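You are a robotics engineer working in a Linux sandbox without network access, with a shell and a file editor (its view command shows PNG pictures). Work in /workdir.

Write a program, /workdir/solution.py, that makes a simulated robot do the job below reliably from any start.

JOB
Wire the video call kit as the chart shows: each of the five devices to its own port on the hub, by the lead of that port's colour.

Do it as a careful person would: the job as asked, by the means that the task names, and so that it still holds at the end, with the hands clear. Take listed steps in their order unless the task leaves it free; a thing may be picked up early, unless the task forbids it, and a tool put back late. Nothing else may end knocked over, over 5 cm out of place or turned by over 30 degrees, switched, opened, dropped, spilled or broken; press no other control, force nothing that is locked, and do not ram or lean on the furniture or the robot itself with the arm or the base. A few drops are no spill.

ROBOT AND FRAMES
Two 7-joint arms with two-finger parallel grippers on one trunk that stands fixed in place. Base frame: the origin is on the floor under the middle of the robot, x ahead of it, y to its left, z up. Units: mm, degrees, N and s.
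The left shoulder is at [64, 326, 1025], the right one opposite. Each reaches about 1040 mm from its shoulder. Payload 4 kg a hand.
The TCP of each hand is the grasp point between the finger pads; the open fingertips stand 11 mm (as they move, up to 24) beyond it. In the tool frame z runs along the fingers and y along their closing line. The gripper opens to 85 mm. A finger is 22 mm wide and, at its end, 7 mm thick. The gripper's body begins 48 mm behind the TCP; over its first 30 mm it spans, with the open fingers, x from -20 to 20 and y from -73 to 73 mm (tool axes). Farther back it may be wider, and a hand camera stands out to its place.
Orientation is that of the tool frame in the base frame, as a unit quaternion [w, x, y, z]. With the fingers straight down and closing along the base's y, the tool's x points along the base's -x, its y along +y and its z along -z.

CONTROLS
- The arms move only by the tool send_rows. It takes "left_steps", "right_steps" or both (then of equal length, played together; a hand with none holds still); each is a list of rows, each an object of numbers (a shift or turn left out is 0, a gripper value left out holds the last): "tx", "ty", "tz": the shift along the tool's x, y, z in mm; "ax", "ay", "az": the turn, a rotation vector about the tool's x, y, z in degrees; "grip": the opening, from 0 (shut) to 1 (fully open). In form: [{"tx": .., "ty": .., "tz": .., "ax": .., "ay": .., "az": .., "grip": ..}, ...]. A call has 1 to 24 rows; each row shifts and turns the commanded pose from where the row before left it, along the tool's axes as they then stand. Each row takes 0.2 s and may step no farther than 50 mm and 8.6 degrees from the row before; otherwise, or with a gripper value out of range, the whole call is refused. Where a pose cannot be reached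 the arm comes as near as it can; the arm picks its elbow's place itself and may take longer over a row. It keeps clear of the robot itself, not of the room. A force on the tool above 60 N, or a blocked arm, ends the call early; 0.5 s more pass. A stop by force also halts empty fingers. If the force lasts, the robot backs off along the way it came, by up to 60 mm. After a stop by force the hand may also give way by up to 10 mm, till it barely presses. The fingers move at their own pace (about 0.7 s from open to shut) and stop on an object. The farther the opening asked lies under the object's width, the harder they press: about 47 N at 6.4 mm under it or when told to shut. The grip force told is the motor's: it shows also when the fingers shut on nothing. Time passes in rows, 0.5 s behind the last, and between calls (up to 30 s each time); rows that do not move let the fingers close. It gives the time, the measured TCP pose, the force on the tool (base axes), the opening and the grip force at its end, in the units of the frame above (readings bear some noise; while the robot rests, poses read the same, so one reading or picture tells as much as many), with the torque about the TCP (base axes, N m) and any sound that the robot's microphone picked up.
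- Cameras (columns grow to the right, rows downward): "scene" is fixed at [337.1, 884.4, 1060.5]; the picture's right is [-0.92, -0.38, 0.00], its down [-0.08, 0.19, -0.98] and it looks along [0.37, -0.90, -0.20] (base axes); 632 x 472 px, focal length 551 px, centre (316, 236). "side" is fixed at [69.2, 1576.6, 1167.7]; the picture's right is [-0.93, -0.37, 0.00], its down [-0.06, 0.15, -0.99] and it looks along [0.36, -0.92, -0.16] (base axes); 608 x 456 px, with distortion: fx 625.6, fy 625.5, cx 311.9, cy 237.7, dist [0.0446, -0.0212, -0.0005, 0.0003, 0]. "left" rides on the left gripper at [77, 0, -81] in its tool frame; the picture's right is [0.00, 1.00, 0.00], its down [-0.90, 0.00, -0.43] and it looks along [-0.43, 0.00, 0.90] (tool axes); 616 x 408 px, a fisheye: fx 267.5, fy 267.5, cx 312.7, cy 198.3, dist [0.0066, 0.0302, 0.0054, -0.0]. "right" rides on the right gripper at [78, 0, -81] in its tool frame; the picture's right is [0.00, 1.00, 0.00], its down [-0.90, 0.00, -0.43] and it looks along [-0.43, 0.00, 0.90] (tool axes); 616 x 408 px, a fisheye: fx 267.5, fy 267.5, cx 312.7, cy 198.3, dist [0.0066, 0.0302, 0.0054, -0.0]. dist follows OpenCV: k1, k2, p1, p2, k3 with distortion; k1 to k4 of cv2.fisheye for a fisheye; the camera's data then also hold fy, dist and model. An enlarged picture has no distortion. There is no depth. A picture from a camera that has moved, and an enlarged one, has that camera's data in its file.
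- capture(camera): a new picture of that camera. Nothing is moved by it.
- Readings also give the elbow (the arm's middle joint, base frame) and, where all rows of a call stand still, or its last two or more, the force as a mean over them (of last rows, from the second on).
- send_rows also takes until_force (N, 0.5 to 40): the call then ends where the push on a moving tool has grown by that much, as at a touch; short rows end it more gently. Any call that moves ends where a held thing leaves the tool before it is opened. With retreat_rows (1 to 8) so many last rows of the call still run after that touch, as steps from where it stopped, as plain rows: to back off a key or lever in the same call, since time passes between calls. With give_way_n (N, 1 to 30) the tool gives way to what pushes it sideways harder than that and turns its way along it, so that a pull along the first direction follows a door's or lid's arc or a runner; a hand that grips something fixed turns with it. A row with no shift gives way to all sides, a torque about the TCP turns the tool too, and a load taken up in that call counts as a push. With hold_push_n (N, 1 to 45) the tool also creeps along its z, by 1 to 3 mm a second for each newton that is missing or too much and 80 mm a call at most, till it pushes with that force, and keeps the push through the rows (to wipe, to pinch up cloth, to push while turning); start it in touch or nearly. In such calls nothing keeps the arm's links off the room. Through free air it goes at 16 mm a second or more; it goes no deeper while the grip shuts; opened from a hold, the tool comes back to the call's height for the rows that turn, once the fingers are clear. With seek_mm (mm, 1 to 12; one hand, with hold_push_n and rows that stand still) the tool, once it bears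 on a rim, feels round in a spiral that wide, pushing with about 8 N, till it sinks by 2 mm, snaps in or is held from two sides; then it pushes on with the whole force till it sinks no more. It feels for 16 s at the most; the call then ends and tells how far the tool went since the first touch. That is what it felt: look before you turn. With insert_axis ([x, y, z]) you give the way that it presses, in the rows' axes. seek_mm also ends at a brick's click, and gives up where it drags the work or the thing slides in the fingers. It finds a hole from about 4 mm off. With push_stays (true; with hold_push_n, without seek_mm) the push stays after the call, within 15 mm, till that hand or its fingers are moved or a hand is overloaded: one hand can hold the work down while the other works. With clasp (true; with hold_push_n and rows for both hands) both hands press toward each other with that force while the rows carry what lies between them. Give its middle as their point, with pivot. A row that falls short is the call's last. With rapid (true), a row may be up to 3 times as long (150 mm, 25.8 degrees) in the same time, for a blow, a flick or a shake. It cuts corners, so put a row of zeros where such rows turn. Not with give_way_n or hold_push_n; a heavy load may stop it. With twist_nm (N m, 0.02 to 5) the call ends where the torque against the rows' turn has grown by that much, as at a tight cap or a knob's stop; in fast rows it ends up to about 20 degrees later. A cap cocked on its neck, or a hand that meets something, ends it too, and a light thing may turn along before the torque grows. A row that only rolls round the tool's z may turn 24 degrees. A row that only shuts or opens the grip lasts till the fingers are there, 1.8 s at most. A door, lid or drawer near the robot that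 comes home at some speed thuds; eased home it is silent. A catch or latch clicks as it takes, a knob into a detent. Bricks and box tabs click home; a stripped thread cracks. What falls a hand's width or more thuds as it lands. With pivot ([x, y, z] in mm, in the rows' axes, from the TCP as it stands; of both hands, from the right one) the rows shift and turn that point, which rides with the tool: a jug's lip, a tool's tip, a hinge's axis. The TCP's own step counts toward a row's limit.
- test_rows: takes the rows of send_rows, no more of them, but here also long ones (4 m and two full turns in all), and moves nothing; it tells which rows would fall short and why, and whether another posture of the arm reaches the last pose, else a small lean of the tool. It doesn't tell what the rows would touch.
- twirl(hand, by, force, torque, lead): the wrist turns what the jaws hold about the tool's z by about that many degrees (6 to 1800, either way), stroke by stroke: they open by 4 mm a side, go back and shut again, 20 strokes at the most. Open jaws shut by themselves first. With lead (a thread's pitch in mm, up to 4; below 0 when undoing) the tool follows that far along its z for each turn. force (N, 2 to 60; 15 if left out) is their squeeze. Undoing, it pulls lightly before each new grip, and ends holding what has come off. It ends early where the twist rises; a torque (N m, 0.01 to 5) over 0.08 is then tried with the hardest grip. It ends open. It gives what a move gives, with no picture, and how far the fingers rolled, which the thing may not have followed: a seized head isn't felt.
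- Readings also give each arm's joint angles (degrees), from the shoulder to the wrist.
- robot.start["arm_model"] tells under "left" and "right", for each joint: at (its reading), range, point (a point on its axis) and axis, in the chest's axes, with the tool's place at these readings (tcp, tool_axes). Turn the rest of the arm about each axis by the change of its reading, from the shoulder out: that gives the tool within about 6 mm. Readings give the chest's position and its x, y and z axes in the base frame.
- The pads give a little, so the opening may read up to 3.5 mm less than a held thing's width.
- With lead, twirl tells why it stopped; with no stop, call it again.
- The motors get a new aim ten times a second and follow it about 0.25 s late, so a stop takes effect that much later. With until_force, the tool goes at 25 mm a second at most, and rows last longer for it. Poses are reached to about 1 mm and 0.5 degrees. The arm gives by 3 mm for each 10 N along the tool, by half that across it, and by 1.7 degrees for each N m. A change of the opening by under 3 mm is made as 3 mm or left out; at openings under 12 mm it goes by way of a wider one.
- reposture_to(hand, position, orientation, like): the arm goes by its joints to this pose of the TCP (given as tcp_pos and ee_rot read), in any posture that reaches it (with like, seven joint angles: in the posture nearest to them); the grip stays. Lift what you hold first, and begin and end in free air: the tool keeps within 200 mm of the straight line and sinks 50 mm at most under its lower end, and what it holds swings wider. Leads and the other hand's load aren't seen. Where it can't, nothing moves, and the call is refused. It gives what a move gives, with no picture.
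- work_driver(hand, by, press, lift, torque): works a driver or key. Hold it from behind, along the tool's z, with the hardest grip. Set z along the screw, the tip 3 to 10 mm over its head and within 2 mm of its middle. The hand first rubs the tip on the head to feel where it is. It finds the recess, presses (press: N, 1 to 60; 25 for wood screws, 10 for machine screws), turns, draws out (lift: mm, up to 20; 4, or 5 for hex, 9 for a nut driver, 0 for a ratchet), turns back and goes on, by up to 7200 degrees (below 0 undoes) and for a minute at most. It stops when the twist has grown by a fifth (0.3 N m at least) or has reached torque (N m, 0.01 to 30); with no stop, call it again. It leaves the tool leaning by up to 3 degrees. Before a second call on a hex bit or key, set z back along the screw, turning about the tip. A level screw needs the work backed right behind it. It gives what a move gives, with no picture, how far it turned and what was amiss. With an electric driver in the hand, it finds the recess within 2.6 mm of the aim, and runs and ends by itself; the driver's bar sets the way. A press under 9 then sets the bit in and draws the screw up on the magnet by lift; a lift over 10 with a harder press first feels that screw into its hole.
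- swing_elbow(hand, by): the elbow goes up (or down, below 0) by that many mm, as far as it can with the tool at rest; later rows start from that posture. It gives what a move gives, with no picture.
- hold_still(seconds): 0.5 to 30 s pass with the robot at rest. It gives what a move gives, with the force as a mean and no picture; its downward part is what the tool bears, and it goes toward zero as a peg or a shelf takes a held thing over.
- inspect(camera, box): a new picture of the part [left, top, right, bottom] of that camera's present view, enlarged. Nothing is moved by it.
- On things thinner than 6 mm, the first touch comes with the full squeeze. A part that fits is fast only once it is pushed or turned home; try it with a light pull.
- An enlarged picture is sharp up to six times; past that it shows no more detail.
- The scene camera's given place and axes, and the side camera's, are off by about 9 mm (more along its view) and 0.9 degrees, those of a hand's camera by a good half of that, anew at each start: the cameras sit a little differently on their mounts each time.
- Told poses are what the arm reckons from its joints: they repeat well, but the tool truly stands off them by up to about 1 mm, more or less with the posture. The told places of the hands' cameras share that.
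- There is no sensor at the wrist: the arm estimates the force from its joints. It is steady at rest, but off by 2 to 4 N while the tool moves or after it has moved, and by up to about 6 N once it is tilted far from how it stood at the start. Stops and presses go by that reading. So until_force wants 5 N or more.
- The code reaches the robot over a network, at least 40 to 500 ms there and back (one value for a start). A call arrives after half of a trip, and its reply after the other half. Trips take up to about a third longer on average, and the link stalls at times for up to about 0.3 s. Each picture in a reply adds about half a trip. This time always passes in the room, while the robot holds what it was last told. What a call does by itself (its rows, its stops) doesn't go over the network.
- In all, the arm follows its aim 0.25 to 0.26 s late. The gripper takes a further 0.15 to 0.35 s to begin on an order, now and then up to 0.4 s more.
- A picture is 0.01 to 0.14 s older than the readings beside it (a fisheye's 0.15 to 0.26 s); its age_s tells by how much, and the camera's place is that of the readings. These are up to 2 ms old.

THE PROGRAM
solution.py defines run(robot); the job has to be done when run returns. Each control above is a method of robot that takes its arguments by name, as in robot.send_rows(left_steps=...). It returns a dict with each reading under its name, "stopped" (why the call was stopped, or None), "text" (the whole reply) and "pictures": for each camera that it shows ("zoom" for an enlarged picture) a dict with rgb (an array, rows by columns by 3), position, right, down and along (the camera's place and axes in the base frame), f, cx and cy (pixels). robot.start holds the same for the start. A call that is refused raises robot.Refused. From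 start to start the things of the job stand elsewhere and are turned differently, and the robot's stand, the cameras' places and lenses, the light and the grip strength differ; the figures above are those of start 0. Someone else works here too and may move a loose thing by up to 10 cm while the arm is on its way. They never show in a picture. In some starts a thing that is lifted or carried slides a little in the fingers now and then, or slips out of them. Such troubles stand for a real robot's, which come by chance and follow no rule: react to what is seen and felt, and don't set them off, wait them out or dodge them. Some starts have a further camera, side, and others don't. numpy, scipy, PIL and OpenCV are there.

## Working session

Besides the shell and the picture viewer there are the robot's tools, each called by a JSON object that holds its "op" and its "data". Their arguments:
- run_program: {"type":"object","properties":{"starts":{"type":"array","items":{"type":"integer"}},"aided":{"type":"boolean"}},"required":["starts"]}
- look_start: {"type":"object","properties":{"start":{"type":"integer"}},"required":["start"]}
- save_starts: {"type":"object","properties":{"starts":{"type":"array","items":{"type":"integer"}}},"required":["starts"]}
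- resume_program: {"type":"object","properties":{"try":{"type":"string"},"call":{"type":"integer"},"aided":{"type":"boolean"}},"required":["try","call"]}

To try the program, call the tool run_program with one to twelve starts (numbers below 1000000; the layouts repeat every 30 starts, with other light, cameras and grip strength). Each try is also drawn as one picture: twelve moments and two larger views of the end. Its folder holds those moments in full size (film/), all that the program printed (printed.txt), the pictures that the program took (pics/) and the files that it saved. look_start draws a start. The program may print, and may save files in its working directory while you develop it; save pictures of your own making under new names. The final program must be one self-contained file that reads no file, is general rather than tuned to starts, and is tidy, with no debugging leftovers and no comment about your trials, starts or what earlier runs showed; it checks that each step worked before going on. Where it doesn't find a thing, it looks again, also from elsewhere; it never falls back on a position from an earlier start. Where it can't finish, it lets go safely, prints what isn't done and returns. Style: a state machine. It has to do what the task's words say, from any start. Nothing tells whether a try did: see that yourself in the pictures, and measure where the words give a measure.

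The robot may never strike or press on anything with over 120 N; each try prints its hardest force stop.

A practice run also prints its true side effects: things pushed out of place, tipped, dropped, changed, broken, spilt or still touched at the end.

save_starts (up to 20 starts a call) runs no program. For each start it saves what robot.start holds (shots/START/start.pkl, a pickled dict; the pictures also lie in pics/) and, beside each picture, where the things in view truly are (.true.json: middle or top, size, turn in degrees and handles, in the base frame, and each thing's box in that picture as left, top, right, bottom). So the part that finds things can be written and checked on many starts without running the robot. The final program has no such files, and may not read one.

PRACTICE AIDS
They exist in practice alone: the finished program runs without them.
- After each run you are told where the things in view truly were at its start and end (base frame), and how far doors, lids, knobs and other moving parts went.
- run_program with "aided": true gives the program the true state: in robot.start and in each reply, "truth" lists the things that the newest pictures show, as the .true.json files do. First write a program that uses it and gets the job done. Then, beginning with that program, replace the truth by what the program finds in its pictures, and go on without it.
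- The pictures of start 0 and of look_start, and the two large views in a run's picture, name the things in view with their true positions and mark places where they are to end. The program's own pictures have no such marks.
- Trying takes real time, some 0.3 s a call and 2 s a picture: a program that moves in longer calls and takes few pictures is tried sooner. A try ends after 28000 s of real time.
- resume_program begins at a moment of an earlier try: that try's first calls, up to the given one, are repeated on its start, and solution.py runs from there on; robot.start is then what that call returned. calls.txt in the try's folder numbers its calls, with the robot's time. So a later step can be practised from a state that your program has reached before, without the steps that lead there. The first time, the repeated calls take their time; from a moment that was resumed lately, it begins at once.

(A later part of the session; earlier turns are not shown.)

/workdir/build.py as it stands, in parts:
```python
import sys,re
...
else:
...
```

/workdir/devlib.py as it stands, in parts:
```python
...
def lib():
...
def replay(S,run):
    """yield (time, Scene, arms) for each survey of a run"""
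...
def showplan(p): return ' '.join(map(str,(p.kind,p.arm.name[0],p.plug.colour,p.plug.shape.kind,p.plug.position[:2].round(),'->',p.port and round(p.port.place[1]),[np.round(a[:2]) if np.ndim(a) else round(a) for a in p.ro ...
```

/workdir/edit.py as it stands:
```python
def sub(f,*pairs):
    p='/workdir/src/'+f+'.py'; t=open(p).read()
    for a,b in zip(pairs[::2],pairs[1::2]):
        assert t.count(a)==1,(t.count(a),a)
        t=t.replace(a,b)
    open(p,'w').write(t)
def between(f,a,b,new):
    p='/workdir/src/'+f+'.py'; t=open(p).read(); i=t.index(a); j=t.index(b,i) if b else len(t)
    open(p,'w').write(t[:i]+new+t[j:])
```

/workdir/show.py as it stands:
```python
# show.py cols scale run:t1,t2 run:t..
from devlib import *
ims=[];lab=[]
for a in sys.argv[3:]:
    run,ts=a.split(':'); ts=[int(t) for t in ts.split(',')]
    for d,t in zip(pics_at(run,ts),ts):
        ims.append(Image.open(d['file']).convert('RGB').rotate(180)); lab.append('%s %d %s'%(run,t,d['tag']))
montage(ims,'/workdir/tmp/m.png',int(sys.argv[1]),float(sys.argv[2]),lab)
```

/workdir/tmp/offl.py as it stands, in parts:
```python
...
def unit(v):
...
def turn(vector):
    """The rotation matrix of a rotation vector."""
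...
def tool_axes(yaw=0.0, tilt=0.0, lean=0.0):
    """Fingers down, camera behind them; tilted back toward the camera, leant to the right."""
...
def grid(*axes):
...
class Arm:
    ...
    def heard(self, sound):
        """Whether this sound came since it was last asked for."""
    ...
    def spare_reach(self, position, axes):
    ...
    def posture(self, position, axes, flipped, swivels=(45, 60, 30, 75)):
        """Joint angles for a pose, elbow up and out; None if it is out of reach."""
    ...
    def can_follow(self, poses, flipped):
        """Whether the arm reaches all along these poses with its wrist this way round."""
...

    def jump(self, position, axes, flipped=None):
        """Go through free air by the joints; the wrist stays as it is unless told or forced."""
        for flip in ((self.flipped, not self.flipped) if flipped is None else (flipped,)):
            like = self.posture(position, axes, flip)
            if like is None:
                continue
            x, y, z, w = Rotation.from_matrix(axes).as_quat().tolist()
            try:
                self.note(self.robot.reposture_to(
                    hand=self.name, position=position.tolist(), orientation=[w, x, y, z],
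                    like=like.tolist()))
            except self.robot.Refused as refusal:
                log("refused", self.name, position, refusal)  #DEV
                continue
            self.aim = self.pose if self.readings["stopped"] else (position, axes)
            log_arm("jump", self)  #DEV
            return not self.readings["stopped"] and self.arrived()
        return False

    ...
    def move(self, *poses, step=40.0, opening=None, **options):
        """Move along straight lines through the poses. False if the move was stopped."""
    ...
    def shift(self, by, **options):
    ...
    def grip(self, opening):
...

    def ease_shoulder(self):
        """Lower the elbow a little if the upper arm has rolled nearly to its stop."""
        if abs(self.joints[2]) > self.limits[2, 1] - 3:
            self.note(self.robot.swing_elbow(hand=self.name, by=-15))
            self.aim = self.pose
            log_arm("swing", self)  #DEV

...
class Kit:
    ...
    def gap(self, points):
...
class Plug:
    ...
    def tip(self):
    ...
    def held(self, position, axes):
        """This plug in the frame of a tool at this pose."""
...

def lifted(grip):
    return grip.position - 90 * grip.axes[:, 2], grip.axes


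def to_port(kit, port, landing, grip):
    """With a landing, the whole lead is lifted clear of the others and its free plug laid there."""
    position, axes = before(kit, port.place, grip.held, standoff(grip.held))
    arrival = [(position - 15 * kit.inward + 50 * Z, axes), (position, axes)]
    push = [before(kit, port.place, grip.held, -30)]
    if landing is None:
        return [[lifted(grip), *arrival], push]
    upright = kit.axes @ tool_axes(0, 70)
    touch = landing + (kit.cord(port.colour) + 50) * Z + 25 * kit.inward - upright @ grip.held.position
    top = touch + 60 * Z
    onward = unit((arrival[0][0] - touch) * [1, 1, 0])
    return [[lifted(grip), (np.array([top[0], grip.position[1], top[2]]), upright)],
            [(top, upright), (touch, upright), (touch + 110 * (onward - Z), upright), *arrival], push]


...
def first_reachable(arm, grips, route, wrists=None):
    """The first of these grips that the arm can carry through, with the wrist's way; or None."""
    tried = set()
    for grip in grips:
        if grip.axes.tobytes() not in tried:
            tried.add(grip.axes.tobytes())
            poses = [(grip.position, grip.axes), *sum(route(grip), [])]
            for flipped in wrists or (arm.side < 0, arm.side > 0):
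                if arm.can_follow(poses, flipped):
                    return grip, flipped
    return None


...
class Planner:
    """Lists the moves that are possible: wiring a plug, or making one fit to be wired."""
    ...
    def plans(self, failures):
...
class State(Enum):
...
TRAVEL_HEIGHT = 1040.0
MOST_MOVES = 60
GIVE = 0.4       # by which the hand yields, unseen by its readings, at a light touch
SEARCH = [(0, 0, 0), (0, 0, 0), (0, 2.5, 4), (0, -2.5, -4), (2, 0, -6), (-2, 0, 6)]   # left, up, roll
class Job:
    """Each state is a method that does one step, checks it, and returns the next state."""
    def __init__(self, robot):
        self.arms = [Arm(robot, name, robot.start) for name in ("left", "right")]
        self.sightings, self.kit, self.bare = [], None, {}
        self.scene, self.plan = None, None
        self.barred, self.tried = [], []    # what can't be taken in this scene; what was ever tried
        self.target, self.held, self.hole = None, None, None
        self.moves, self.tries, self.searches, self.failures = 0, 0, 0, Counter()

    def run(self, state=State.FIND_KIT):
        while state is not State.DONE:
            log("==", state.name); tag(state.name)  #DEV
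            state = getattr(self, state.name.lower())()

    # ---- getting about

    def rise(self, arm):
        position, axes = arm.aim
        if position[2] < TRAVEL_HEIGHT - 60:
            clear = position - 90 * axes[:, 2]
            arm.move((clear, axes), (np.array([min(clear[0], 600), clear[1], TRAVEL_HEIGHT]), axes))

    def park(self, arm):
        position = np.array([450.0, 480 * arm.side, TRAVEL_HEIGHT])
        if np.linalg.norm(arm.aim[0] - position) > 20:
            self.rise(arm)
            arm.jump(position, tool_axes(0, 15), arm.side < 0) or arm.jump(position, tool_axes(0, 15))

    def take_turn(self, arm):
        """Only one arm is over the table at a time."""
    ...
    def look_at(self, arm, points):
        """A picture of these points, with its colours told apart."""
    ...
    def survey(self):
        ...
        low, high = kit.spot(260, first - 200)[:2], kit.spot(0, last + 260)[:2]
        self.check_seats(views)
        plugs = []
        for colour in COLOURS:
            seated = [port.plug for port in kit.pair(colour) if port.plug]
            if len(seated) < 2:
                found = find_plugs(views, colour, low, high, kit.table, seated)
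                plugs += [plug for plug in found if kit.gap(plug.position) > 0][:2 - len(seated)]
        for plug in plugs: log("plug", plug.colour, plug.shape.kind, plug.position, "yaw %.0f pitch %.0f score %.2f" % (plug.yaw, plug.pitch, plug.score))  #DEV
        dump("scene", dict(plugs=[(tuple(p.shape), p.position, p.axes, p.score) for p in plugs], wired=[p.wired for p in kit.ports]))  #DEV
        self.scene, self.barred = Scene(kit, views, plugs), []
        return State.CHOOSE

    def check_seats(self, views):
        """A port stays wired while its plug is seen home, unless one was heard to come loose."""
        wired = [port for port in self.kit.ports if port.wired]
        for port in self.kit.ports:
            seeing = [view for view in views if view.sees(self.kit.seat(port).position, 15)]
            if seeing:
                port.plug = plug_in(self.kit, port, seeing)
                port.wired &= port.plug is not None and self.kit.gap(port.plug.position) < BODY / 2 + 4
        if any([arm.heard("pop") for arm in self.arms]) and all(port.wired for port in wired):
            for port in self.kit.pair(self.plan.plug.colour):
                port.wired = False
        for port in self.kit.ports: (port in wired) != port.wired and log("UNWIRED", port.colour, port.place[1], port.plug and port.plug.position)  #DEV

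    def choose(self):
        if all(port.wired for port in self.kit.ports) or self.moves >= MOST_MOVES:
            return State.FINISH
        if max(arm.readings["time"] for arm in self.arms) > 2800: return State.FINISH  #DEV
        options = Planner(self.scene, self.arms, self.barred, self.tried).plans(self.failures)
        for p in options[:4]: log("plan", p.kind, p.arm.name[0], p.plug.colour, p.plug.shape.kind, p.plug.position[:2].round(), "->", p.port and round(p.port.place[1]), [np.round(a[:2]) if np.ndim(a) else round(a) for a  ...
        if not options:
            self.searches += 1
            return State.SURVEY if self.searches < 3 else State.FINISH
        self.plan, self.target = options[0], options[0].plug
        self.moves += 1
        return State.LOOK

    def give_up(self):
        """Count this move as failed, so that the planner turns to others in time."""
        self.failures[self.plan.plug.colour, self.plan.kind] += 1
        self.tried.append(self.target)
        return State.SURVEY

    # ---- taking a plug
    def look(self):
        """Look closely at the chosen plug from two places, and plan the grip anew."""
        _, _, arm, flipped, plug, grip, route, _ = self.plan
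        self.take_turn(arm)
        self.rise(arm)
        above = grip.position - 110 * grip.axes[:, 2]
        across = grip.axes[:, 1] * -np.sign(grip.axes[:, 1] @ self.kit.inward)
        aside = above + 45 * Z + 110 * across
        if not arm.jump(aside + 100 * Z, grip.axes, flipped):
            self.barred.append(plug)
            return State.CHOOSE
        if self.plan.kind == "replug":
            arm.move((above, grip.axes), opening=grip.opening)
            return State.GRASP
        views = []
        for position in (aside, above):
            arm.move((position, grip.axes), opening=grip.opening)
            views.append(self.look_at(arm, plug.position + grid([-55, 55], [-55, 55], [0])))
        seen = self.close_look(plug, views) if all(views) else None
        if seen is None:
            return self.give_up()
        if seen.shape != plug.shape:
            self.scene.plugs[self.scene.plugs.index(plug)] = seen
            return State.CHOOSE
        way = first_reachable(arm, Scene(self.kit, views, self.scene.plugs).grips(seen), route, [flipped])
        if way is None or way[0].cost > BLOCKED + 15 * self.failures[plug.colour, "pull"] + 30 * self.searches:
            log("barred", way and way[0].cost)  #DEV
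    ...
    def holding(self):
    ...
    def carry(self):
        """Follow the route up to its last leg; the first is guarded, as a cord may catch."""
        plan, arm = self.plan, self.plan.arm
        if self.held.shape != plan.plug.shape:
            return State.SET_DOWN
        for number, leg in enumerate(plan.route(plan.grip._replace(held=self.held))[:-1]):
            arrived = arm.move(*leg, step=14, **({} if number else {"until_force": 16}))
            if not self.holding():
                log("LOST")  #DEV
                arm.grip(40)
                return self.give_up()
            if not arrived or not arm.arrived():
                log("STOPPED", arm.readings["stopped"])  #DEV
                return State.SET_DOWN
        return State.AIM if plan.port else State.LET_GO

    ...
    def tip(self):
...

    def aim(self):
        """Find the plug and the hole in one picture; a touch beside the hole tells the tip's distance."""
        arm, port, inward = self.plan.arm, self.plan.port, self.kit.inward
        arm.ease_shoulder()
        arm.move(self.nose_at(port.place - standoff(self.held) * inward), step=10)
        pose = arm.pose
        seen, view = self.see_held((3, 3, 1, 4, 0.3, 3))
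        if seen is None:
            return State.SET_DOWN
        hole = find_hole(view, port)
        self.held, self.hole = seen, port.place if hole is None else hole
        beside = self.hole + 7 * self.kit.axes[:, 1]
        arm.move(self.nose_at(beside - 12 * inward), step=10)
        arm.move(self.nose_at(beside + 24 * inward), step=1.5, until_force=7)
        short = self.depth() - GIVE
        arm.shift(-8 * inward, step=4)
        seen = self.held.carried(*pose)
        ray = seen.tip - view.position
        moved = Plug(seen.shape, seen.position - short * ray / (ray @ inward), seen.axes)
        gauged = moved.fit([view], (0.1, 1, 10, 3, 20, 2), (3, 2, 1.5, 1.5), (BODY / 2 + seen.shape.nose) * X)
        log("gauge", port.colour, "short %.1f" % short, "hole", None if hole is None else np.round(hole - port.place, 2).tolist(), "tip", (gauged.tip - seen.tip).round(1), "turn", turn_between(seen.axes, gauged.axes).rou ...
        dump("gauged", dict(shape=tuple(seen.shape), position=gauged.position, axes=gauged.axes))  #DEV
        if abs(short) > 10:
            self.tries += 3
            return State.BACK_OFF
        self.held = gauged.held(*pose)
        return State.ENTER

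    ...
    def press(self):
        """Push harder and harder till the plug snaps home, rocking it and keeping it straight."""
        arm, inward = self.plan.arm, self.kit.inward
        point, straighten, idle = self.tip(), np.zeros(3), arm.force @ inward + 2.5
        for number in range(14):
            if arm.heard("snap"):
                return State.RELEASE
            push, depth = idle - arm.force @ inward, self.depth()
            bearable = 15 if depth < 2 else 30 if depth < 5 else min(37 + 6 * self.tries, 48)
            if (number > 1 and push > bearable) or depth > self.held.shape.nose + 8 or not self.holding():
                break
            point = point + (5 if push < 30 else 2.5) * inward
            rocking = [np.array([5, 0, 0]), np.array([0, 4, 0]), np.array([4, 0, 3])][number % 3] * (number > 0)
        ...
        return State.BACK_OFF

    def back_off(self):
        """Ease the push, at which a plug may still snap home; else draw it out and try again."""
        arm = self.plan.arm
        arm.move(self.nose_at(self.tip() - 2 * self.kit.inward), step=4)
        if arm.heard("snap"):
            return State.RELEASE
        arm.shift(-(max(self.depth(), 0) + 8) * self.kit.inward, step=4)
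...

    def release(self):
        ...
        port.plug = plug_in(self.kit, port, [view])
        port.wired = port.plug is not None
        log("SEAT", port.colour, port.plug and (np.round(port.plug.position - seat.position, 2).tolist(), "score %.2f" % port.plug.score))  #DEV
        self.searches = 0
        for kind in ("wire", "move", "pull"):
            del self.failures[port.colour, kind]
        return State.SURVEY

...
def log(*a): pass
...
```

```bash
cd /workdir && ./py mv.py 023_start388 023_start395 023_start397 | cut -c1-200; ./dl 023_start392 478 521 | head -20
```

```text
##### 023_start388 131g 
  218 r green [663 75] -> -90  | 
  221 pull l green cord [595 75] [559 -25] [0 -1] 68] cord741.9 w2.9 | 313g 
  414 r white [623 -16] -> -335 [599 25] w21.1 STOPPED lay | 535b 682b 776y 
  935 pull l yellow cord [532 172] [619 322] [-0 1] 61] cord746. w2.9 | 1036y 1130r 1294r 
  1382 r white [640 -77] -> 66 [579 -344] g10.6 c(z10 p-8) BARREDNone | 
  1390 pull l white cord [529 61] [579 -114] [0 -1] 150] cord750.5 w2.6 | 1493w 1687w 
##### 023_start395 128g 
  224 l green [577 84] -> 110  | 
  226 pull l green cord [588 36] [620 61] [0 1] 49] cord742.1 w3.2 | 323g 437b 530b 637y 777y 879w 1042w 1133r 1281r 
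##### 023_start397 143g 
  246 r green [581 129] -> -40  | 
  250 pull l green cord [527 119] [560 70] [-0 -1] 55] cord742.3 w2.8 | 336g 438y 597y 
  689 l red [598 519] -> 72 [580 -188] c(z1 p1) w11.5 STOPPED lay SHORT | 860b 1014b 1122r 1211r 
  1314 pull r white cord [620 18] [580 -182] [0 1] 108] cord742.3 w3.1 | 
  1438 r white [562 -192] -> 116 [580 -294] w21.3 e2/2@6 e2/3@7 e2/3@17 e2/10@28 SEAT | 1640w 
 478 == LOOK
 484  jump r [438 -96 1005] F [-1 1 0] w 32 J [-7 35 -77 98 -128 -78 -123] 
 485  rows 3 r [438 -96 904] F [0 1 -1] w 16 J [-2 42 -69 109 -118 -67 -135] 
 486  rows 3 r [509 -13 872] F [-1 1 -1] w 16 J [11 53 -62 89 -114 -72 -130] 
 487 close round [551 -27 743] yaw -40 pitch -0 roll 2 [[1.0, 0.99]]
 487 grip 17 [-1 -0 25] tilt 15 lean 5 cost 10.4
 487 == GRASP
 488  rows 2 r [524 -19 834] F [-0 1 -1] w 16 J [10 56 -59 90 -111 -67 -130] 
 488  rows 4 r [537 -22 788] F [0 0 -0] w 16 J [10 61 -56 90 -106 -64 -132] 
 491  rows 12 u6 r [540 -22 777] F [0 0 -0] w 16 J [10 62 -55 90 -105 -63 -132] STOP8 as much as was asked; the commanded pose now lies on the row's l
 491 touch True short 9.9
 493  rows 4 r [524 -19 834] F [0 1 -0] w 16 J [10 56 -58 90 -111 -67 -130] 
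 493 == SURVEY
 494  rows 6 r [500 -13 1039] F [-1 1 -1] w 16 J [10 42 -69 74 -126 -88 -115] 
 497  jump r [593 -319 1022] F [-0 0 -0] w 16 J [-30 42 -65 72 -140 -83 -30] 
 500  jump r [663 -41 1022] F [0 -0 -0] w 16 J [17 58 -53 26 -132 -100 -38] 
 505  jump r [449 -480 1039] F [-0 0 -1] w 16 J [-85 33 -92 101 -143 -67 -14] 
 507  jump l [594 229 1024] F [-0 1 -1] w 21 J [-19 43 -64 69 41 85 141] 
 510  jump l [664 507 1024] F [0 0 0] w 21 J [-37 62 -87 44 68 103 170] 
 519 == CHOOSE
```

```bash
cd /workdir && W=200 ./dl 023_start388 218 222;  W=200 ./dl 023_start395 224 227; W=200 ./dl 023_start397 246 251; cat > st2.py <<'EOF'
from devlib import *
from collections import Counter
S=lib()
for run,t in [('023_start388',218),('023_start395',224),('023_start397',246)]:
        R=list(replay(S,run))
        _,sc,arms=[r for r in R if r[0]<=t][-1]
        sc=sc(); P=S.Planner(sc,arms).plans(Counter())
        for p in P[:1]:
            g=p.grip; above=g.position-110*g.axes[:,2]; across=g.axes[:,1]*-np.sign(g.axes[:,1]@sc.kit.inward); aside=above+45*S.Z+110*across
            print(run,t,showplan(p),p.flipped,'yaw %.0f'%p.plug.yaw)
            for q in (g.position,above,aside,aside+100*S.Z): print('   ',q,round(p.arm.spare_reach(q,g.axes)),p.arm.posture(q,g.axes,p.flipped),p.arm.posture(q,g.axes,not p.flipped))
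EOF
./py st2.py
```

```text
 218 == LOOK
 218 == CHOOSE
 221 == LOOK
 224 == LOOK
 224 == CHOOSE
 226 == LOOK
 246 == LOOK
 246 == CHOOSE
 250 == LOOK
```

```bash
cd /workdir && cat > st2.py <<'EOF'
from devlib import *
from collections import Counter
S=lib()
for run,t in [('023_start388',218),('023_start395',224),('023_start397',246)]:
    for tt,sc,arms in replay(S,run):
        if tt<t-20: continue
        sc=sc(); P=S.Planner(sc,arms).plans(Counter())
        for p in P[:1]:
            g=p.grip; above=g.position-110*g.axes[:,2]; across=g.axes[:,1]*-np.sign(g.axes[:,1]@sc.kit.inward); aside=above+45*S.Z+110*across
            print(run,t,showplan(p),p.flipped,'yaw %.0f'%p.plug.yaw)
            for q in (g.position,above,aside,aside+100*S.Z): print('   ',q,round(p.arm.spare_reach(q,g.axes)),p.arm.posture(q,g.axes,p.flipped),p.arm.posture(q,g.axes,not p.flipped))
        break
EOF
./py st2.py
```

```text
023_start388 218 wire r green flat [663.  75.] -> -90 [] grip 1.4 cost -27.4 True yaw 2
    [651.8  75.4 766.8] 75 [  22.7   71.1  -48.3   52.8 -116.6  -67.4  -64.9] [ 22.7  71.1 -48.3  52.8  63.4  67.4 115.1]
    [623.   79.3 872.9] 79 [  22.9   61.7  -51.5   54.3 -120.7  -75.6  -64.4] [ 22.9  61.7 -51.5  54.3  59.3  75.6 115.6]
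    [620.1 189.1 913.1] -3 None None
    [ 620.1  189.1 1013.1] -35 None None
023_start395 224 wire l green flat [577.  84.] -> 110 [] grip 0.1 cost -28.8 False yaw 101
    [579.7  73.6 766.7] 67 [ 19.6  73.4 -47.5  49.9  56.9  95.   22. ] [  19.6   73.4  -47.5   49.9 -123.1  -95.  -158. ]
    [589.5  28.7 866.6] 22 [ 28.5  71.6 -47.2  28.6  56.5 109.8  31.9] [  28.5   71.6  -47.2   28.6 -123.5 -109.8 -148.1]
    [481.6   7.4 912.7] 78 [ 26.6  59.9 -52.2  53.9  48.4 106.6  12.7] [  26.6   59.9  -52.2   53.9 -131.6 -106.6 -167.3]
    [ 481.6    7.4 1012.7] 46 None None
023_start397 246 wire r green flat [581. 129.] -> -40 [] grip 0.1 cost -27.4 True yaw 8
    [573.8 127.8 766.8] 116 [  24.7   67.3  -49.9   66.1 -114.3  -60.7  -73. ] [ 24.7  67.3 -49.9  66.1  65.7  60.7 107. ]
    [544.9 121.7 872.7] 124 [  23.4   57.4  -54.6   68.4 -119.8  -68.7  -71.7] [ 23.4  57.4 -54.6  68.4  60.2  68.7 108.3]
    [529.3 230.6 919.7] 40 [  41.6   62.8  -49.8   38.4 -123.9  -82.   -62.8] [ 41.6  62.8 -49.8  38.4  56.1  82.  117.2]
    [ 529.3  230.6 1019.7] 6 None None
```

```bash
cd /workdir && cp -r src tmp/src_023 && ./py - <<'EOF'
from edit import *
sub('p1_base',
'''    def jump(self, position, axes, flipped=None):''',
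'''    def reckon(self):
        """In free air, take the pose for the aim if long moves have let them drift apart."""
        if not self.arrived(2):
            self.aim = self.pose

    def jump(self, position, axes, flipped=None):''',
'''    def ease_shoulder(self):''',
'''    def swing_up(self, height):
        """Raise the tool by turning the whole arm about the shoulder, which needs no other joint."""
        position, axes = self.aim
        way = position - self.shoulder
        angle = np.degrees((height - position[2]) / np.linalg.norm(way))
        swings = [turn(share * angle * unit(np.cross(way, Z))) for share in np.linspace(0.25, 1, 4)]
        self.move(*((self.shoulder + swing @ way, swing @ axes) for swing in swings))

    def ease_shoulder(self):''')
sub('p4_plan',
'''def lifted(grip):
    return grip.position - 90 * grip.axes[:, 2], grip.axes
''',
'''def drawn_back(position, axes, distance=90):
    return position - distance * axes[:, 2], axes


def lifted(grip):
    return drawn_back(grip.position, grip.axes)
''',
'''            poses = [(grip.position, grip.axes), *sum(route(grip), [])]
''',
'''            poses = [(grip.position, grip.axes), *sum(route(grip), [])]
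            poses.append(drawn_back(*poses[-1], 70))
''')
sub('p5_job',
'''        self.moves, self.tries, self.searches, self.failures = 0, 0, 0, Counter()
''',
'''        self.moves, self.tries, self.searches, self.faults, self.failures = 0, 0, 0, 0, Counter()
''',
'''            state = getattr(self, state.name.lower())()
''',
'''            try:
                state = getattr(self, state.name.lower())()
            except Exception as error:
                import traceback; log("FAULT", traceback.format_exc())  #DEV
                print(f"The step {state.name} broke off: {error!r}")
                state = self.after_fault(state)

    def after_fault(self, state):
        """Put down what is held and look again; after several faults, stop."""
        self.faults += 1
        if state is State.FINISH:
            return State.DONE
        if self.held and state is not State.LET_GO:
            return State.LET_GO
        return State.SURVEY if self.kit and self.faults < MOST_FAULTS else State.FINISH
''',
'''MOST_MOVES = 60
''','''MOST_MOVES, MOST_FAULTS = 60, 6
''',
'''        position, axes = arm.aim
        if position[2] < TRAVEL_HEIGHT - 60:
            clear = position - 90 * axes[:, 2]
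            arm.move((clear, axes), (np.array([min(clear[0], 600), clear[1], TRAVEL_HEIGHT]), axes))
''',
'''        """Get clear of the table and the kit, as a move by the joints may sag."""
        if arm.aim[0][2] < TRAVEL_HEIGHT - 60:
            clear, axes = drawn_back(*arm.aim)
            arm.move((clear, axes), (np.array([min(clear[0], 600), clear[1], TRAVEL_HEIGHT]), axes))
        for _ in range(3):
            if arm.aim[0][2] < TRAVEL_HEIGHT - 60:
                arm.swing_up(TRAVEL_HEIGHT)
''',
'''        options = Planner(self.scene, self.arms, self.barred, self.tried).plans(self.failures)
''',
'''        options = Planner(self.scene, list(self.bare), self.barred, self.tried).plans(self.failures)
''',
'''        self.tried.append(self.target)
''','''        self.tried.append(self.target)
        self.held = None
''',
'''        above = grip.position - 110 * grip.axes[:, 2]
        across = grip.axes[:, 1] * -np.sign(grip.axes[:, 1] @ self.kit.inward)
        aside = above + 45 * Z + 110 * across
        if not arm.jump(aside + 100 * Z, grip.axes, flipped):
            self.barred.append(plug)
            return State.CHOOSE
        if self.plan.kind == "replug":
            arm.move((above, grip.axes), opening=grip.opening)
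            return State.GRASP
        views = []
        for position in (aside, above):
            arm.move((position, grip.axes), opening=grip.opening)
            views.append(self.look_at(arm, plug.position + grid([-55, 55], [-55, 55], [0])))
''',
'''        way_in = next((poses for poses in approaches(self.kit, grip) if arm.can_follow(poses, flipped)), None)
        if way_in is None or not arm.jump(*way_in[0], flipped):
            log("barred", "no way in")  #DEV
            self.barred.append(plug)
            return State.CHOOSE
        if self.plan.kind == "replug":
            return State.GRASP if arm.move(way_in[-1], opening=grip.opening) else self.give_up()
        views = [arm.move(pose, opening=grip.opening)
                 and self.look_at(arm, plug.position + grid([-55, 55], [-55, 55], [0])) for pose in way_in[1:]]
''',
'''        """Follow the route up to its last leg; the first is guarded, as a cord may catch."""
''','''        """Follow the route up to its last leg, feeling for a cord that catches."""
''',
'''        for number, leg in enumerate(plan.route(plan.grip._replace(held=self.held))[:-1]):
            arrived = arm.move(*leg, step=14, **({} if number else {"until_force": 16}))
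''',
'''        for leg in plan.route(plan.grip._replace(held=self.held))[:-1]:
            arrived = arm.move(*leg, step=14, until_force=16)
''',
'''            if not arrived or not arm.arrived():
                log("STOPPED", arm.readings["stopped"])  #DEV
                return State.SET_DOWN
''',
'''            if not arrived or not arm.arrived(12):
                log("STOPPED", arm.readings["stopped"])  #DEV
                return State.SET_DOWN
            arm.reckon()
''',
'''            if arm.heard("snap"):
                return State.RELEASE
            push, depth = idle - arm.force @ inward, self.depth()
            bearable = 15 if depth < 2 else 30 if depth < 5 else min(37 + 6 * self.tries, 48)
            if (number > 1 and push > bearable) or depth > self.held.shape.nose + 8 or not self.holding():
                break
''',
'''            if self.snapped():
                return State.RELEASE
            push, depth = idle - arm.force @ inward, self.depth()
            bearable = 15 if depth < 2 else 30 if depth < 5 else min(37 + 6 * self.tries, 48)
            astray = np.linalg.norm(np.cross(self.tip() - self.hole, inward)) > 6
            if (number > 1 and push > bearable) or depth > self.held.shape.nose + 8 or astray or not self.holding():
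                break
''',
'''    def aim(self):
''','''    def snapped(self):
        self.plan.port.wired = self.plan.arm.heard("snap")
        return self.plan.port.wired

    def aim(self):
''',
'''        """Ease the push, at which a plug may still snap home; else draw it out and try again."""
''','''        """Ease the push, at which a plug may still snap home; else draw it out and try again.

        One that sticks is let go, to be taken anew with a straight grip.
        """
''',
'''        if arm.heard("snap"):
            return State.RELEASE
        arm.shift(-(max(self.depth(), 0) + 8) * self.kit.inward, step=4)
''',
'''        if self.snapped() or not arm.shift(-(max(self.depth(), 0) + 8) * self.kit.inward, step=4, until_force=32):
            return State.RELEASE
''',
'''        port.wired = port.plug is not None
''','''        port.wired &= port.plug is not None
''',
'''        self.searches = 0
        for kind in ("wire", "move", "pull"):
''','''        if not port.wired or self.plan.kind == "replug":
            return self.give_up()
        self.held, self.searches = None, 0
        for kind in ("wire", "move", "pull"):
''')
sub('p4_plan',
'''def to_port(kit, port, landing, grip):''',
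'''def approaches(kit, grip):
    """Ways down to a grip: a pose in free air, one to look from the side, and one above it."""
    above, axes = drawn_back(grip.position, grip.axes, 110)
    outward = axes[:, 1] * -np.sign(axes[:, 1] @ kit.inward)
    for height, way in product((100, 60), (110, -110, 60, -60)):
        aside = above + 45 * Z + way * outward
        if way > 0 or kit.gap(aside) > 70:
            yield [(aside + height * Z, axes), (aside, axes), (above, axes)]


def to_port(kit, port, landing, grip):''')
EOF
python3 build.py; cat mkresume.py; cat src/x_resume.py
```

```text
solution.py 1740 lines
# mkresume.py RUN logtime [extra]: resume at the SURVEY that begins at/after this log time
from devlib import *
import base64,zlib,re
run,T=sys.argv[1],int(sys.argv[2])
L=open(f'runs/{run}/log.txt').read().splitlines()
i=next(i for i,l in enumerate(L) if '== SURVEY' in l and int(l.split()[0])>=T)
rt=float(re.search(r' t (\S+) J',next(l for l in L[i::-1] if ' J [' in l))[1])
npic=sum(' pic ' in l[:14] for l in L[:i])
calls=[l.split() for l in open(f'runs/{run}/calls.txt') if l[0].isdigit() or l.strip()[:1].isdigit()]
call=[c for c in calls if abs(float(c[1])-rt)<0.06 and c[3] in('send_rows','reposture_to')][-1]
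D=load(run); err={}; wired=[False]*10; nxt=None
for k,d in D:
    if k=='kit': kit=d
    if k=='pic':
        if d['n']>=npic: nxt=True
        if d['tag']=='SURVEY': err[d['hand']]=d['error']
    if k=='scene':
        wired=d['wired']
        if nxt: break
st=pickle.load(open('shots/0/start.pkl','rb'))
st={k:v for k,v in st.items() if k in('arm_model','chest axes','chest position') or k.startswith(('left_','right_'))}|{'pictures':{n:{**st['pictures'][n],'rgb':np.zeros_like(st['pictures'][n]['rgb'])} for n in('left','right')}}
blob=base64.b85encode(zlib.compress(pickle.dumps((st,kit,err,wired)))).decode()
open('src/x_resume.py','w').write('''

def restore(robot):
    import base64, zlib, types
    st, k, err, wired = _pickle.loads(zlib.decompress(base64.b85decode(%r)))
    job = Job(types.SimpleNamespace(start=st))
    now = robot.hold_still(seconds=0.5)
    for arm in job.arms:
        arm.robot = robot; arm.note(now); arm.aim = arm.pose; arm.mount_error = err[arm.name]
    kit = job.kit = object.__new__(Kit)
    kit.ports = [Port(c, p) for c, p in k["ports"]]; kit.axes = k["axes"]; kit.inward = kit.axes[:, 0]; kit.table = kit.ports[0].place[2] - PORT_HEIGHT
    for p, w in zip(kit.ports, wired): p.wired = w
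    dump("kit", k); log("kit resumed")
    return job


def run(robot):
    restore(robot).run(State.SURVEY)
'''%blob)
print('call',call,'wired',wired)


def restore(robot):
    import base64, zlib, types
    st, k, err, wired = _pickle.loads(zlib.decompress(base64.b85decode('c%1Fl50F&#eE{(L2NEIiPfdaj25M?@Lj!`O)I{s9oVvynv=GDw?0J9oZdZ@no87&G6Rp@3khn2Mp2XORO~<qrW3ZY!G0}E+G}YptCLzg4M%zT|zY2+{F=;K9zTNj0j)OyII+N*4KcBg|dGGyx-{0@|zVG{cZ`Zcm{H-YsHLX_%t)(gb>E2>Tv3sy%FjojJ4O&yltNyyTDwWL7sr5@Gzxc7*m2_!xt#>-zk<S%tof~4Q#6?{Tx4*V!Pb#rHzEW>Wm)={8s{ZBj-RT444mzk$vNE?aJy3kd&PUZc_vN#L9jmfE#Y~V&F1_H1(37K^qKQ+9Z-2S!*3vPxrpt5Lf#QtLfxiB9eCwC}Z8U!6oa1X9Q^_Tp=2eBGeylcXDtXRF;`IDce|+V#!FVx8M(OGA%B_mV8?0w=ZC^Z0@J8(*OiDi6ml>1!HJ^xPt#ln-&-|ISInt#mQTI`)FV{1^{}~*d`u9a)?>hJKH19I`M@PL6nf=jiar*0lrDLPEgYzF(W-2*18YNXpPKlGeWPP0Wlj?nzJ`p!{eWYHVagz2wfZm6ryjO}h#!;Ius;8zqlP(lzgvrkqv$=s<|9XM!KS<u#96zulqyC+%qs7*`*Arg;<oxG$PHUUBKR31J`qhIU%%L+|@0U)O-qV?189s)dbbnCYrY+UVsvR|T7UNpI`^Y~Sy#1-LR;RVT`Op_ujIPz$_y6I}b<@LIJ?RT8THky)tkv9#YNs%2pw^TwO~{9dPuK6HlKxqopZK7*!b->5_-cHR9=~t0eiO;A8Sm7$a%nQY8Xt_)H(cdlwMOczOfIU=QT%FjP`NCsk7x-Oz7Z#&*b|k;0r^h$d^>)oS6&wn(>+qV5;YIbjw@_!I__6^aMa+dm&b#zIwo!&j$V{e^HqNtU(L^p`>h^5_x|R&@xc|p6%|&x)Y7>+yRW7Wu8Q*RQ3EAj`b1^t&)+&bRerJg+-ENBzHUs({mbUXe}BgOV^WEqo_6BZ<@45t0r$>&-^DG*N6pXQ^^=#+T(CTq*ipV``LZ*=o+`g^)JGpUW!JK}`Mzf!NgQ`<s{GQmPd)w14R5Csj~)9|Vd|cXqUM(yZy%U_&v#Ra7g|d%HQ#-IDsk@aiJ!m!JC8=qZChr}S$b+`DlsoUDDSW5iG}`bPqcG3M$)C`@Z}eOa&C`vwl8^$qX!&rgkmn&-!XdE)kjSw7EgFET+u11ay)aijQZ7myRN>TcU<LAxGSn}km^RuL=`uA>v2~;o7y`1jWjVXlO^lIUDx`n@Qrj-yt$VCbKJS>qqV)6&dmJ3y}vT^#_p`jp?B7z_@h@T{wg{+aA*DTBXRT4jChLdv{BK$mHOcIxA4gCM#W!i9@-H%XXCk(t2d9@S!>RYGr#YvxVmjr^qMo{xx3y|-&t{VI&;Rjn<_DSQ<b;=^lOP1ww;(ty!zT%GnQ9QIPmt$+yDC?SFU*L8>#Y5pT6wQo`?P;RsKb_>W_XrYJPV6^w*!i;d80PD^oWWAH4jURN}j*KDO+R^$$hOuT+OV?)g;txznHgy}!9+B$e25$<g7r`}L^#x#YLjethL4Vf1+~-*MuLf4=XhR8+1PM>{N4u9xfnk3{C2QM)OVin4Kf{K4CojU{(QPa^ZFvHNF#GA<sqjSouEf%~UiU(liU&roU7V79wBln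;07fuF5O`@XZK4-5>g92}Y5(VfeuXRjRUFJ?RQ`OcA`G^Hb-?#>Mqius}LVz4PFO{nz@N=FRzL|rxo?G5XKw#KetL$Ek#ZEtLEUKeCml_vBQM+Vc?kfz?#f{oWjt<9yzGlE5n7M;I0RQuQ7Pz<^@woR?AcgLz^txo3WlTTJtl)ot%gw6GLKxQ~IQk^ZcX7pU24Wm0xT{>sxmU)Tjws$9HwN2ak-29p4T69ZKZq>kHf}g$exUH#Ycf~;`l>hC~TOQba<I{;~>dyY$K;L1a>%HS8l;hE&sT+I4-(Q3G*H%?(>Ruh56|S$9LwGh4o@KU0KYyEgM@IE*>B$xjb-OLmoHNcnd8p~uNox{`Wy|j=@479qbw|hWg&!J@Z@*z}wDRb;O6iE+Y$1~#Nrw-wvoGCI2!C`xdCCcY@ejk>O3nGcu7jspcuV8LOjCRFh9I-H)HF1A^wYcQP)~0`^4iG_0000000000000000000000000000000000000000000000000000000000000000000000000000000000000000000000000000000000000000000000000000000000000000000000000000000000000000000000000000000000000000000000000000000000000000000000000000000000000000000000000000000000000000000000000000000000000000000000000000000000000000000000000000000000000000000000000000000000000000000000000000000000000000000000000000000000000000000000000000000000000000000000000000000000000000000000000000000000000000000000000000000000000000000000000000000000000000000000000000000000000000000000000000000000000000000000000000000000000000000000000000000000000000000000000000000000000000000000000000000000000000000000000000000000000000000000000000000000000000000000000000000000000000000000000000000000000000000000000000000000000000000000000000000000000000000000000000000000000000000000000000000000000000000000000000000000000000000000000000000000000000000000008itbn~N)(LqoQx`s*<^4Y#jF}ONtElnEC6|%)_ZXn1EXGYo^)&-e08-m3_YkOmRb9nOEjcrrsRb4Th?5+AhSEY8o?xtjQu=-fzN8j}LHRqMDURaJ6usboUZQ9P~=FcqGqFZ`$s}48y>t}th_s1{oO6=M4+V+KA7bQM;-bH(+7M@N-Q+M{~2Ko*YUGLp_>e4wgx6Dh#qt&L)d?l3}yuY@lQd9TpAeAg!U%RpJY$QC(Z2NNP)>2b%^{n2rr6*fB)Xla;GtM~o<e{cpC#^{&mMy=hyz92a)*T(g7k+3s5kH5u(YjaWdeZ$t>4@HJA(I|S2jQLcr8^2iD)D&FXQtgXX>R802Tif?md1sdruOCyLFV3#3zFAP{tcH90000000000000000000000000000000000000000000000000000000000000000000000000000000000000000000000000000000000000000000000000000000000000000000000000000000000000000000000000000000000000000000000000000000000000000000000000000000000000000000000000000000000000000000000000000000000000000000000000000000000000000000000000000000000000000000000000000000000000000000000000000000000000000000000000000000000000000000000000000000000000000000000000000000000000000000000000000000000000000000000000000000000000000000000000000000000000000000000000000000000000000000000000000000000000000000000000000000000000000000000000000000000000000000000000000000000000000000000000000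0000000000000000000000000000000000000000000000000000000000000000000000000000000000000000000000000000000000000000000000000000000000000000000000000000000000000000000000000000000000000000000000000000000000000000000000000000000000000000000000000000000000000000000095r-Q3j@9R$UoYiMZb>Y%kWVKA337J^HwhpRH#VminSXGYo^)&-e08-m3_YkOmRb9l10)YN-gu<^R+T65;l7A;zI{@zgSUwcD1;>NbATet20%C@HU$sc^}gja4mZB1p@4Y%J=8on-Bop60nYR;#7#u@+hFnUV+v>(14MnBU!ebeig6vjqR=*y?m1BZ!!Xwp}wPi$VFJZk$}zn=c@ePiM?zaBsGM~}RD{7GTt``_4fLBr-HV<UHtA6dF)&g5BP<Y)eA#mD!&|E#f*d&iIL{^e6Y|NSuXQ`gV>Md5QFPL8?TmahJx@g7Ds{Jy`tW5<FpeDc{dPW{Ht^T&oy97*^0=T;qNfSD(rP+1rb@V%Q)&;94{C1VD-{C64~8paR)!Q3BSb43_@>G{i2J!f7qHh9`$gTMLXw~sG{!PC!rdj0MlLt}!|rIyas>B6B_-rl^vHo|$o{iS2~?A`ln;`HE8&bi>e>4|!U$LHmG`*=HHZ_TTT+D52ugO>huZ}AXQPJFkeKWD|fKizf7?b9j`{G{c*S3dE<N?Y=-)$L#UaOIPC7MHxe;oii8&9nC0S$QUL?A=SVOFF+_u1;N=kk9sI{&(|E|F7bAPCn-0a?ADS-gw!I-%lKU@%n%L(Wg(T+|_o?13QDQ<&GOp$p_niR(`rLWBx6F^;mSv;dajyOA`y-o&BBpU{h_buDPS;`sTrNwKX;d>%-=amv@FwH~PQ-->CC+F_`^7{|5Sb')))
    job = Job(types.SimpleNamespace(start=st))
    now = robot.hold_still(seconds=0.5)
    for arm in job.arms:
        arm.robot = robot; arm.note(now); arm.aim = arm.pose; arm.mount_error = err[arm.name]
    kit = job.kit = object.__new__(Kit)
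    kit.ports = [Port(c, p) for c, p in k["ports"]]; kit.axes = k["axes"]; kit.inward = kit.axes[:, 0]; kit.table = kit.ports[0].place[2] - PORT_HEIGHT
    for p, w in zip(kit.ports, wired): p.wired = w
    dump("kit", k); log("kit resumed")
    return job


def run(robot):
    restore(robot).run(State.SURVEY)
```

```bash
cd /workdir && cat > src/x_rise.py <<'EOF'


def run(robot):
    job = Job(robot)
    left, right = job.arms
    job.park(left); job.park(right)
    cases = [(right, [562, -342, 785.], -60, 52, False), (left, [564, 203, 785.], -90, 52, True),
             (right, [600, 200, 790.], 30, 0, True), (left, [560, -130, 790.], 90, -20, False), (left, [540, 330, 785.], -90, 52, True)]
    for arm, p, yaw, roll, flip in cases:
        p = np.array(p); axes = turn(yaw * Z) @ turn(roll * X) @ tool_axes(0, 15)
        job.take_turn(arm)
        log("CASE", arm.name, p, arm.spare_reach(p, axes))
        for up in (200, 150, 120):
            if arm.jump(p + up * Z + 30 * X, axes, flip) or arm.jump(p + up * Z + 30 * X, axes): break
        else:
            arm.jump(p + 200 * Z, turn(yaw * Z) @ tool_axes(0, 15), flip) or arm.jump(p + 150 * Z, turn(yaw * Z) @ tool_axes(0, 15))
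        arm.move((p, axes), step=20)
        arm.shift(-60 * axes[:, 2], step=12)
        log("RISE")
        job.rise(arm)
        job.park(arm)
EOF
python3 build.py x_rise
```

```text
solution.py 1761 lines
```

{"op": "run_program", "data": {"starts": [0], "aided": true}}

```text
start 0: the program ran to its end; ended at 153 s after 30 calls; force stops 0; side effects: none; picture: runs/024_start0/film.png
truly, at the start (base frame, mm): blue lead middle [642.0, 183.0, 742.0]; blue plug middle [645.0, 305.0, 745.0], turned -7.0 degrees; blue plug middle [689.0, 299.0, 745.0], turned -8.0 degrees; yellow lead middle [606.0, -246.0, 744.0]; yellow plug middle [540.0, -161.0, 747.0], turned 28.0 degrees; yellow plug middle [577.0, -143.0, 747.0], turned 24.0 degrees; green lead middle [547.0, -9.0, 743.0]; green plug middle [568.0, 108.0, 747.0], turned -21.0 degrees; green plug middle [609.0, 93.0, 747.0], turned -21.0 degrees; red lead middle [543.0, 193.0, 743.0]; red plug middle [551.0, 314.0, 746.0], turned -6.0 degrees; red plug middle [595.0, 309.0, 746.0], turned -6.0 degrees; white lead middle [652.0, -173.0, 743.0]; white plug middle [641.0, -6.0, 746.0], turned -6.0 degrees; white plug middle [682.0, -24.0, 746.0], turned 0.0 degrees
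truly, at the end (base frame, mm): blue lead middle [642.0, 183.0, 742.0]; blue plug middle [645.0, 305.0, 745.0], turned -7.0 degrees; blue plug middle [689.0, 299.0, 745.0], turned -8.0 degrees; yellow lead middle [606.0, -246.0, 744.0]; yellow plug middle [540.0, -161.0, 747.0], turned 28.0 degrees; yellow plug middle [577.0, -143.0, 747.0], turned 24.0 degrees; green lead middle [547.0, -9.0, 743.0]; green plug middle [568.0, 108.0, 747.0], turned -21.0 degrees; green plug middle [609.0, 93.0, 747.0], turned -21.0 degrees; red lead middle [543.0, 193.0, 743.0]; red plug middle [551.0, 314.0, 746.0], turned -6.0 degrees; red plug middle [595.0, 309.0, 746.0], turned -6.0 degrees; white lead middle [652.0, -173.0, 743.0]; white plug middle [641.0, -6.0, 746.0], turned -6.0 degrees; white plug middle [682.0, -24.0, 746.0], turned 0.0 degrees
```

```bash
cd /workdir && W=170 ./dl 024_start0 0 999
```

```text
 6  jump l [450 480 1039] F [0 -1 0] w 85 J [-85 33 -92 101 38 67 166] 
 11  jump r [450 -479 1039] F [-0 0 -1] w 85 J [-85 32 -92 102 -144 -66 -13] 
 11 CASE right [562 -342 785] 464.4069547979461
 19  jump r [592 -342 984] F [-3 -0 -0] w 85 J [-65 43 -80 128 127 30 6] 
 20  rows 11 r [562 -342 785] F [-2 -1 2] w 85 J [-56 82 -63 139 166 62 0] 
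 21  rows 6 r [527 -349 811] F [-2 0 -1] w 85 J [-62 85 -72 145 157 68 10] 
 21 SHORT ['right: row 5 (row 5: joint 4 at its end ; short by 5 mm and 0 degrees)']
 21 RISE
 22  rows 8 r [526 -349 812] F [-2 0 -0] w 85 J [-64 97 -83 145 151 75 25] 
 22 SHORT ['right: row 1 (row 1: joint 4 at its end ; short by 29 mm and 0 degrees)']
 23  rows 8 r [573 -350 1034] F [-3 0 -1] w 85 J [-66 69 -91 145 161 66 5] 
 31  jump r [449 -480 1040] F [-0 0 -0] w 85 J [-85 33 -92 101 -143 -67 -14] 
 31 CASE left [564 203 785] 457.2002542081703
 36  jump l [594 202 985] F [-0 -0 0] w 85 J [-42 40 -75 127 -54 -37 -24] 
 38  rows 11 l [563 202 785] F [0 1 3] w 85 J [-30 76 -57 138 -16 -71 -38] 
 40  rows 6 l [526 215 814] F [1 0 0] w 85 J [-38 98 -84 145 -28 -90 -8] 
 40 SHORT ['left: row 6 (row 6: joint 4 at its end ; short by 11 mm and 0 degrees)']
 40 RISE
 40  rows 8 l [526 215 815] F [0 0 0] w 85 J [-38 98 -85 145 -28 -91 -7] 
 40 SHORT ['left: row 1 (row 1: joint 4 at its end ; short by 29 mm and 0 degrees)']
 42  rows 8 l [569 204 1034] F [3 -0 0] w 85 J [-39 76 -97 145 -26 -86 -16] 
 47  jump l [450 480 1040] F [-1 -0 -1] w 85 J [-85 34 -93 101 38 68 166] 
 47 CASE right [600 200 790] 52.81107182430958
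 50  jump r [629 200 910] F [-0 -0 -0] w 85 J [39 71 -46 18 -131 -83 -22] 
 51  rows 7 r [600 200 790] F [-0 0 -0] w 85 J [34 72 -45 43 -127 -64 -36] 
 52  rows 5 r [587 192 847] F [-0 -0 0] w 85 J [33 66 -45 46 -130 -68 -36] 
 52 RISE
 53  rows 6 r [565 180 1040] F [-1 0 0] w 85 J [38 57 -48 26 -133 -91 -27] 
 57  jump r [449 -480 1040] F [-0 1 -0] w 85 J [-85 33 -92 102 -143 -67 -14] 
 57 CASE left [560 -130 790] 62.851628911842795
 61  jump l [589 -129 939] F [1 -0 0] w 85 J [44 67 -43 25 64 98 29] 
 62  rows 8 l [560 -129 790] F [-0 -1 0] w 85 J [40 72 -44 47 67 83 10] 
 63  rows 6 l [540 -145 845] F [-0 2 1] w 85 J [43 68 -44 44 64 88 12] 
 63 RISE
 64  rows 6 l [510 -167 1039] F [-0 -0 0] w 85 J [58 66 -39 2 65 113 38] 
 68  jump l [450 479 1039] F [-1 1 0] w 85 J [-85 34 -93 102 38 67 166] 
 68 CASE left [540 330 785] 472.17410917812776
 73  jump l [569 330 985] F [0 -0 1] w 85 J [-70 41 -79 129 -49 -19 -15] 
 75  rows 11 l [539 329 786] F [1 0 3] w 85 J [-60 82 -63 140 -13 -54 -17] 
 75  rows 5 l [511 339 807] F [1 -0 1] w 85 J [-64 78 -64 145 -14 -54 -16] 
 75 SHORT ['left: row 4 (row 4: joint 4 at its end ; short by 11 mm and 0 degrees)']
 75 RISE
 76  rows 8 l [511 339 807] F [1 -0 1] w 85 J [-66 81 -67 145 -18 -55 -12] 
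 76 SHORT ['left: row 1 (row 1: joint 4 at its end ; short by 29 mm and 0 degrees)']
 77  rows 8 l [559 340 1034] F [1 -0 0] w 85 J [-72 72 -92 145 -17 -56 -11] 
 82  jump l [450 479 1040] F [0 -0 1] w 85 J [-85 34 -93 101 38 68 165] 
```

```bash
cd /workdir && for r in 023_start392 023_start394; do awk '$1>=1220 && $1<=2100' runs/$r/log.txt | grep -E "close (on|flat)" | cut -c1-120; done;  ./py show.py 4 0.55 023_start392:1315,1432,1505,1545,1615,1675,1865,1953 023_start394:1252,1335,1577,1659
```

```text
 1223 close flat [620.6 -80.5 745.9] yaw 107.2 pitch 0.5 roll -0.1 [[0.98, 0.95], [0.84, 0.78]]
 1313 close on side [ 587.5 -247.9  748.1] yaw 90.7 pitch 1.0 roll -1.2 [[0.46, 0.29], [1.0, 0.92]]
 1431 close on side [ 543.3 -295.5  751.7] yaw 146.0 pitch 0.6 roll -6.4 [[0.37, 0.29], [1.0, 0.99]]
 1502 close on side [ 569.2 -235.6  752.7] yaw 32.7 pitch -2.5 roll 0.9 [[0.41, 0.4], [1.0, 1.0]]
 1540 close on side [ 568.1 -233.1  748.6] yaw 32.1 pitch 1.0 roll 2.8 [[0.56, 0.25], [1.0, 0.96]]
 1613 close on side [ 563.8 -228.6  750.9] yaw 35.5 pitch 0.3 roll 1.0 [[0.44, 0.3], [0.93, 0.9]]
 1681 close flat [619.9 -52.7 749.4] yaw 57.9 pitch -6.2 roll 0.4 [[0.86, 0.79], [0.59, 0.42]]
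 1862 close on side [ 568.2 -137.   754.7] yaw -47.5 pitch 1.3 roll -6.0 [[0.25, 0.3], [0.84, 0.87]]
 1936 close on side [ 568.8 -141.6  753.5] yaw -49.5 pitch 0.3 roll -10.1 [[0.47, 0.3], [0.98, 0.99]]
 1953 close on side [ 568.4 -141.2  753.5] yaw -50.0 pitch 0.3 roll -11.6 [[0.24, 0.33], [0.96, 0.99]]
 2070 close flat [ 611.3 -248.3  747.6] yaw 11.2 pitch -9.0 roll 1.6 [[1.0, 1.0], [0.8, 0.56]]
 1239 close on side [561.5 211.6 748. ] yaw -90.8 pitch 0.8 roll -0.6 [[0.88, 0.6], [1.0, 0.95]]
 1251 close on side [563.5 211.1 750.5] yaw -90.0 pitch -1.9 roll 0.6 [[0.95, 0.58], [1.0, 0.98]]
 1332 close on side [565.1 336.8 755. ] yaw -118.2 pitch -8.3 roll -3.1 [[0.65, 0.65], [0.98, 0.92]]
 1563 close on side [577.5 200.  747.7] yaw -88.2 pitch 0.7 roll -0.3 [[0.9, 0.66], [1.0, 0.9]]
 1574 close on side [580.3 198.6 750.3] yaw -88.1 pitch 0.2 roll 0.0 [[0.93, 0.61], [1.0, 1.0]]
 1659 close on side [541.  247.4 747.3] yaw -95.0 pitch 1.3 roll -0.9 [[0.89, 0.5], [1.0, 0.84]]
 1959 close flat [587.5 626.7 747.3] yaw 125.3 pitch -0.1 roll 2.3 [[1.0, 0.99], [0.95, 0.83]]
```

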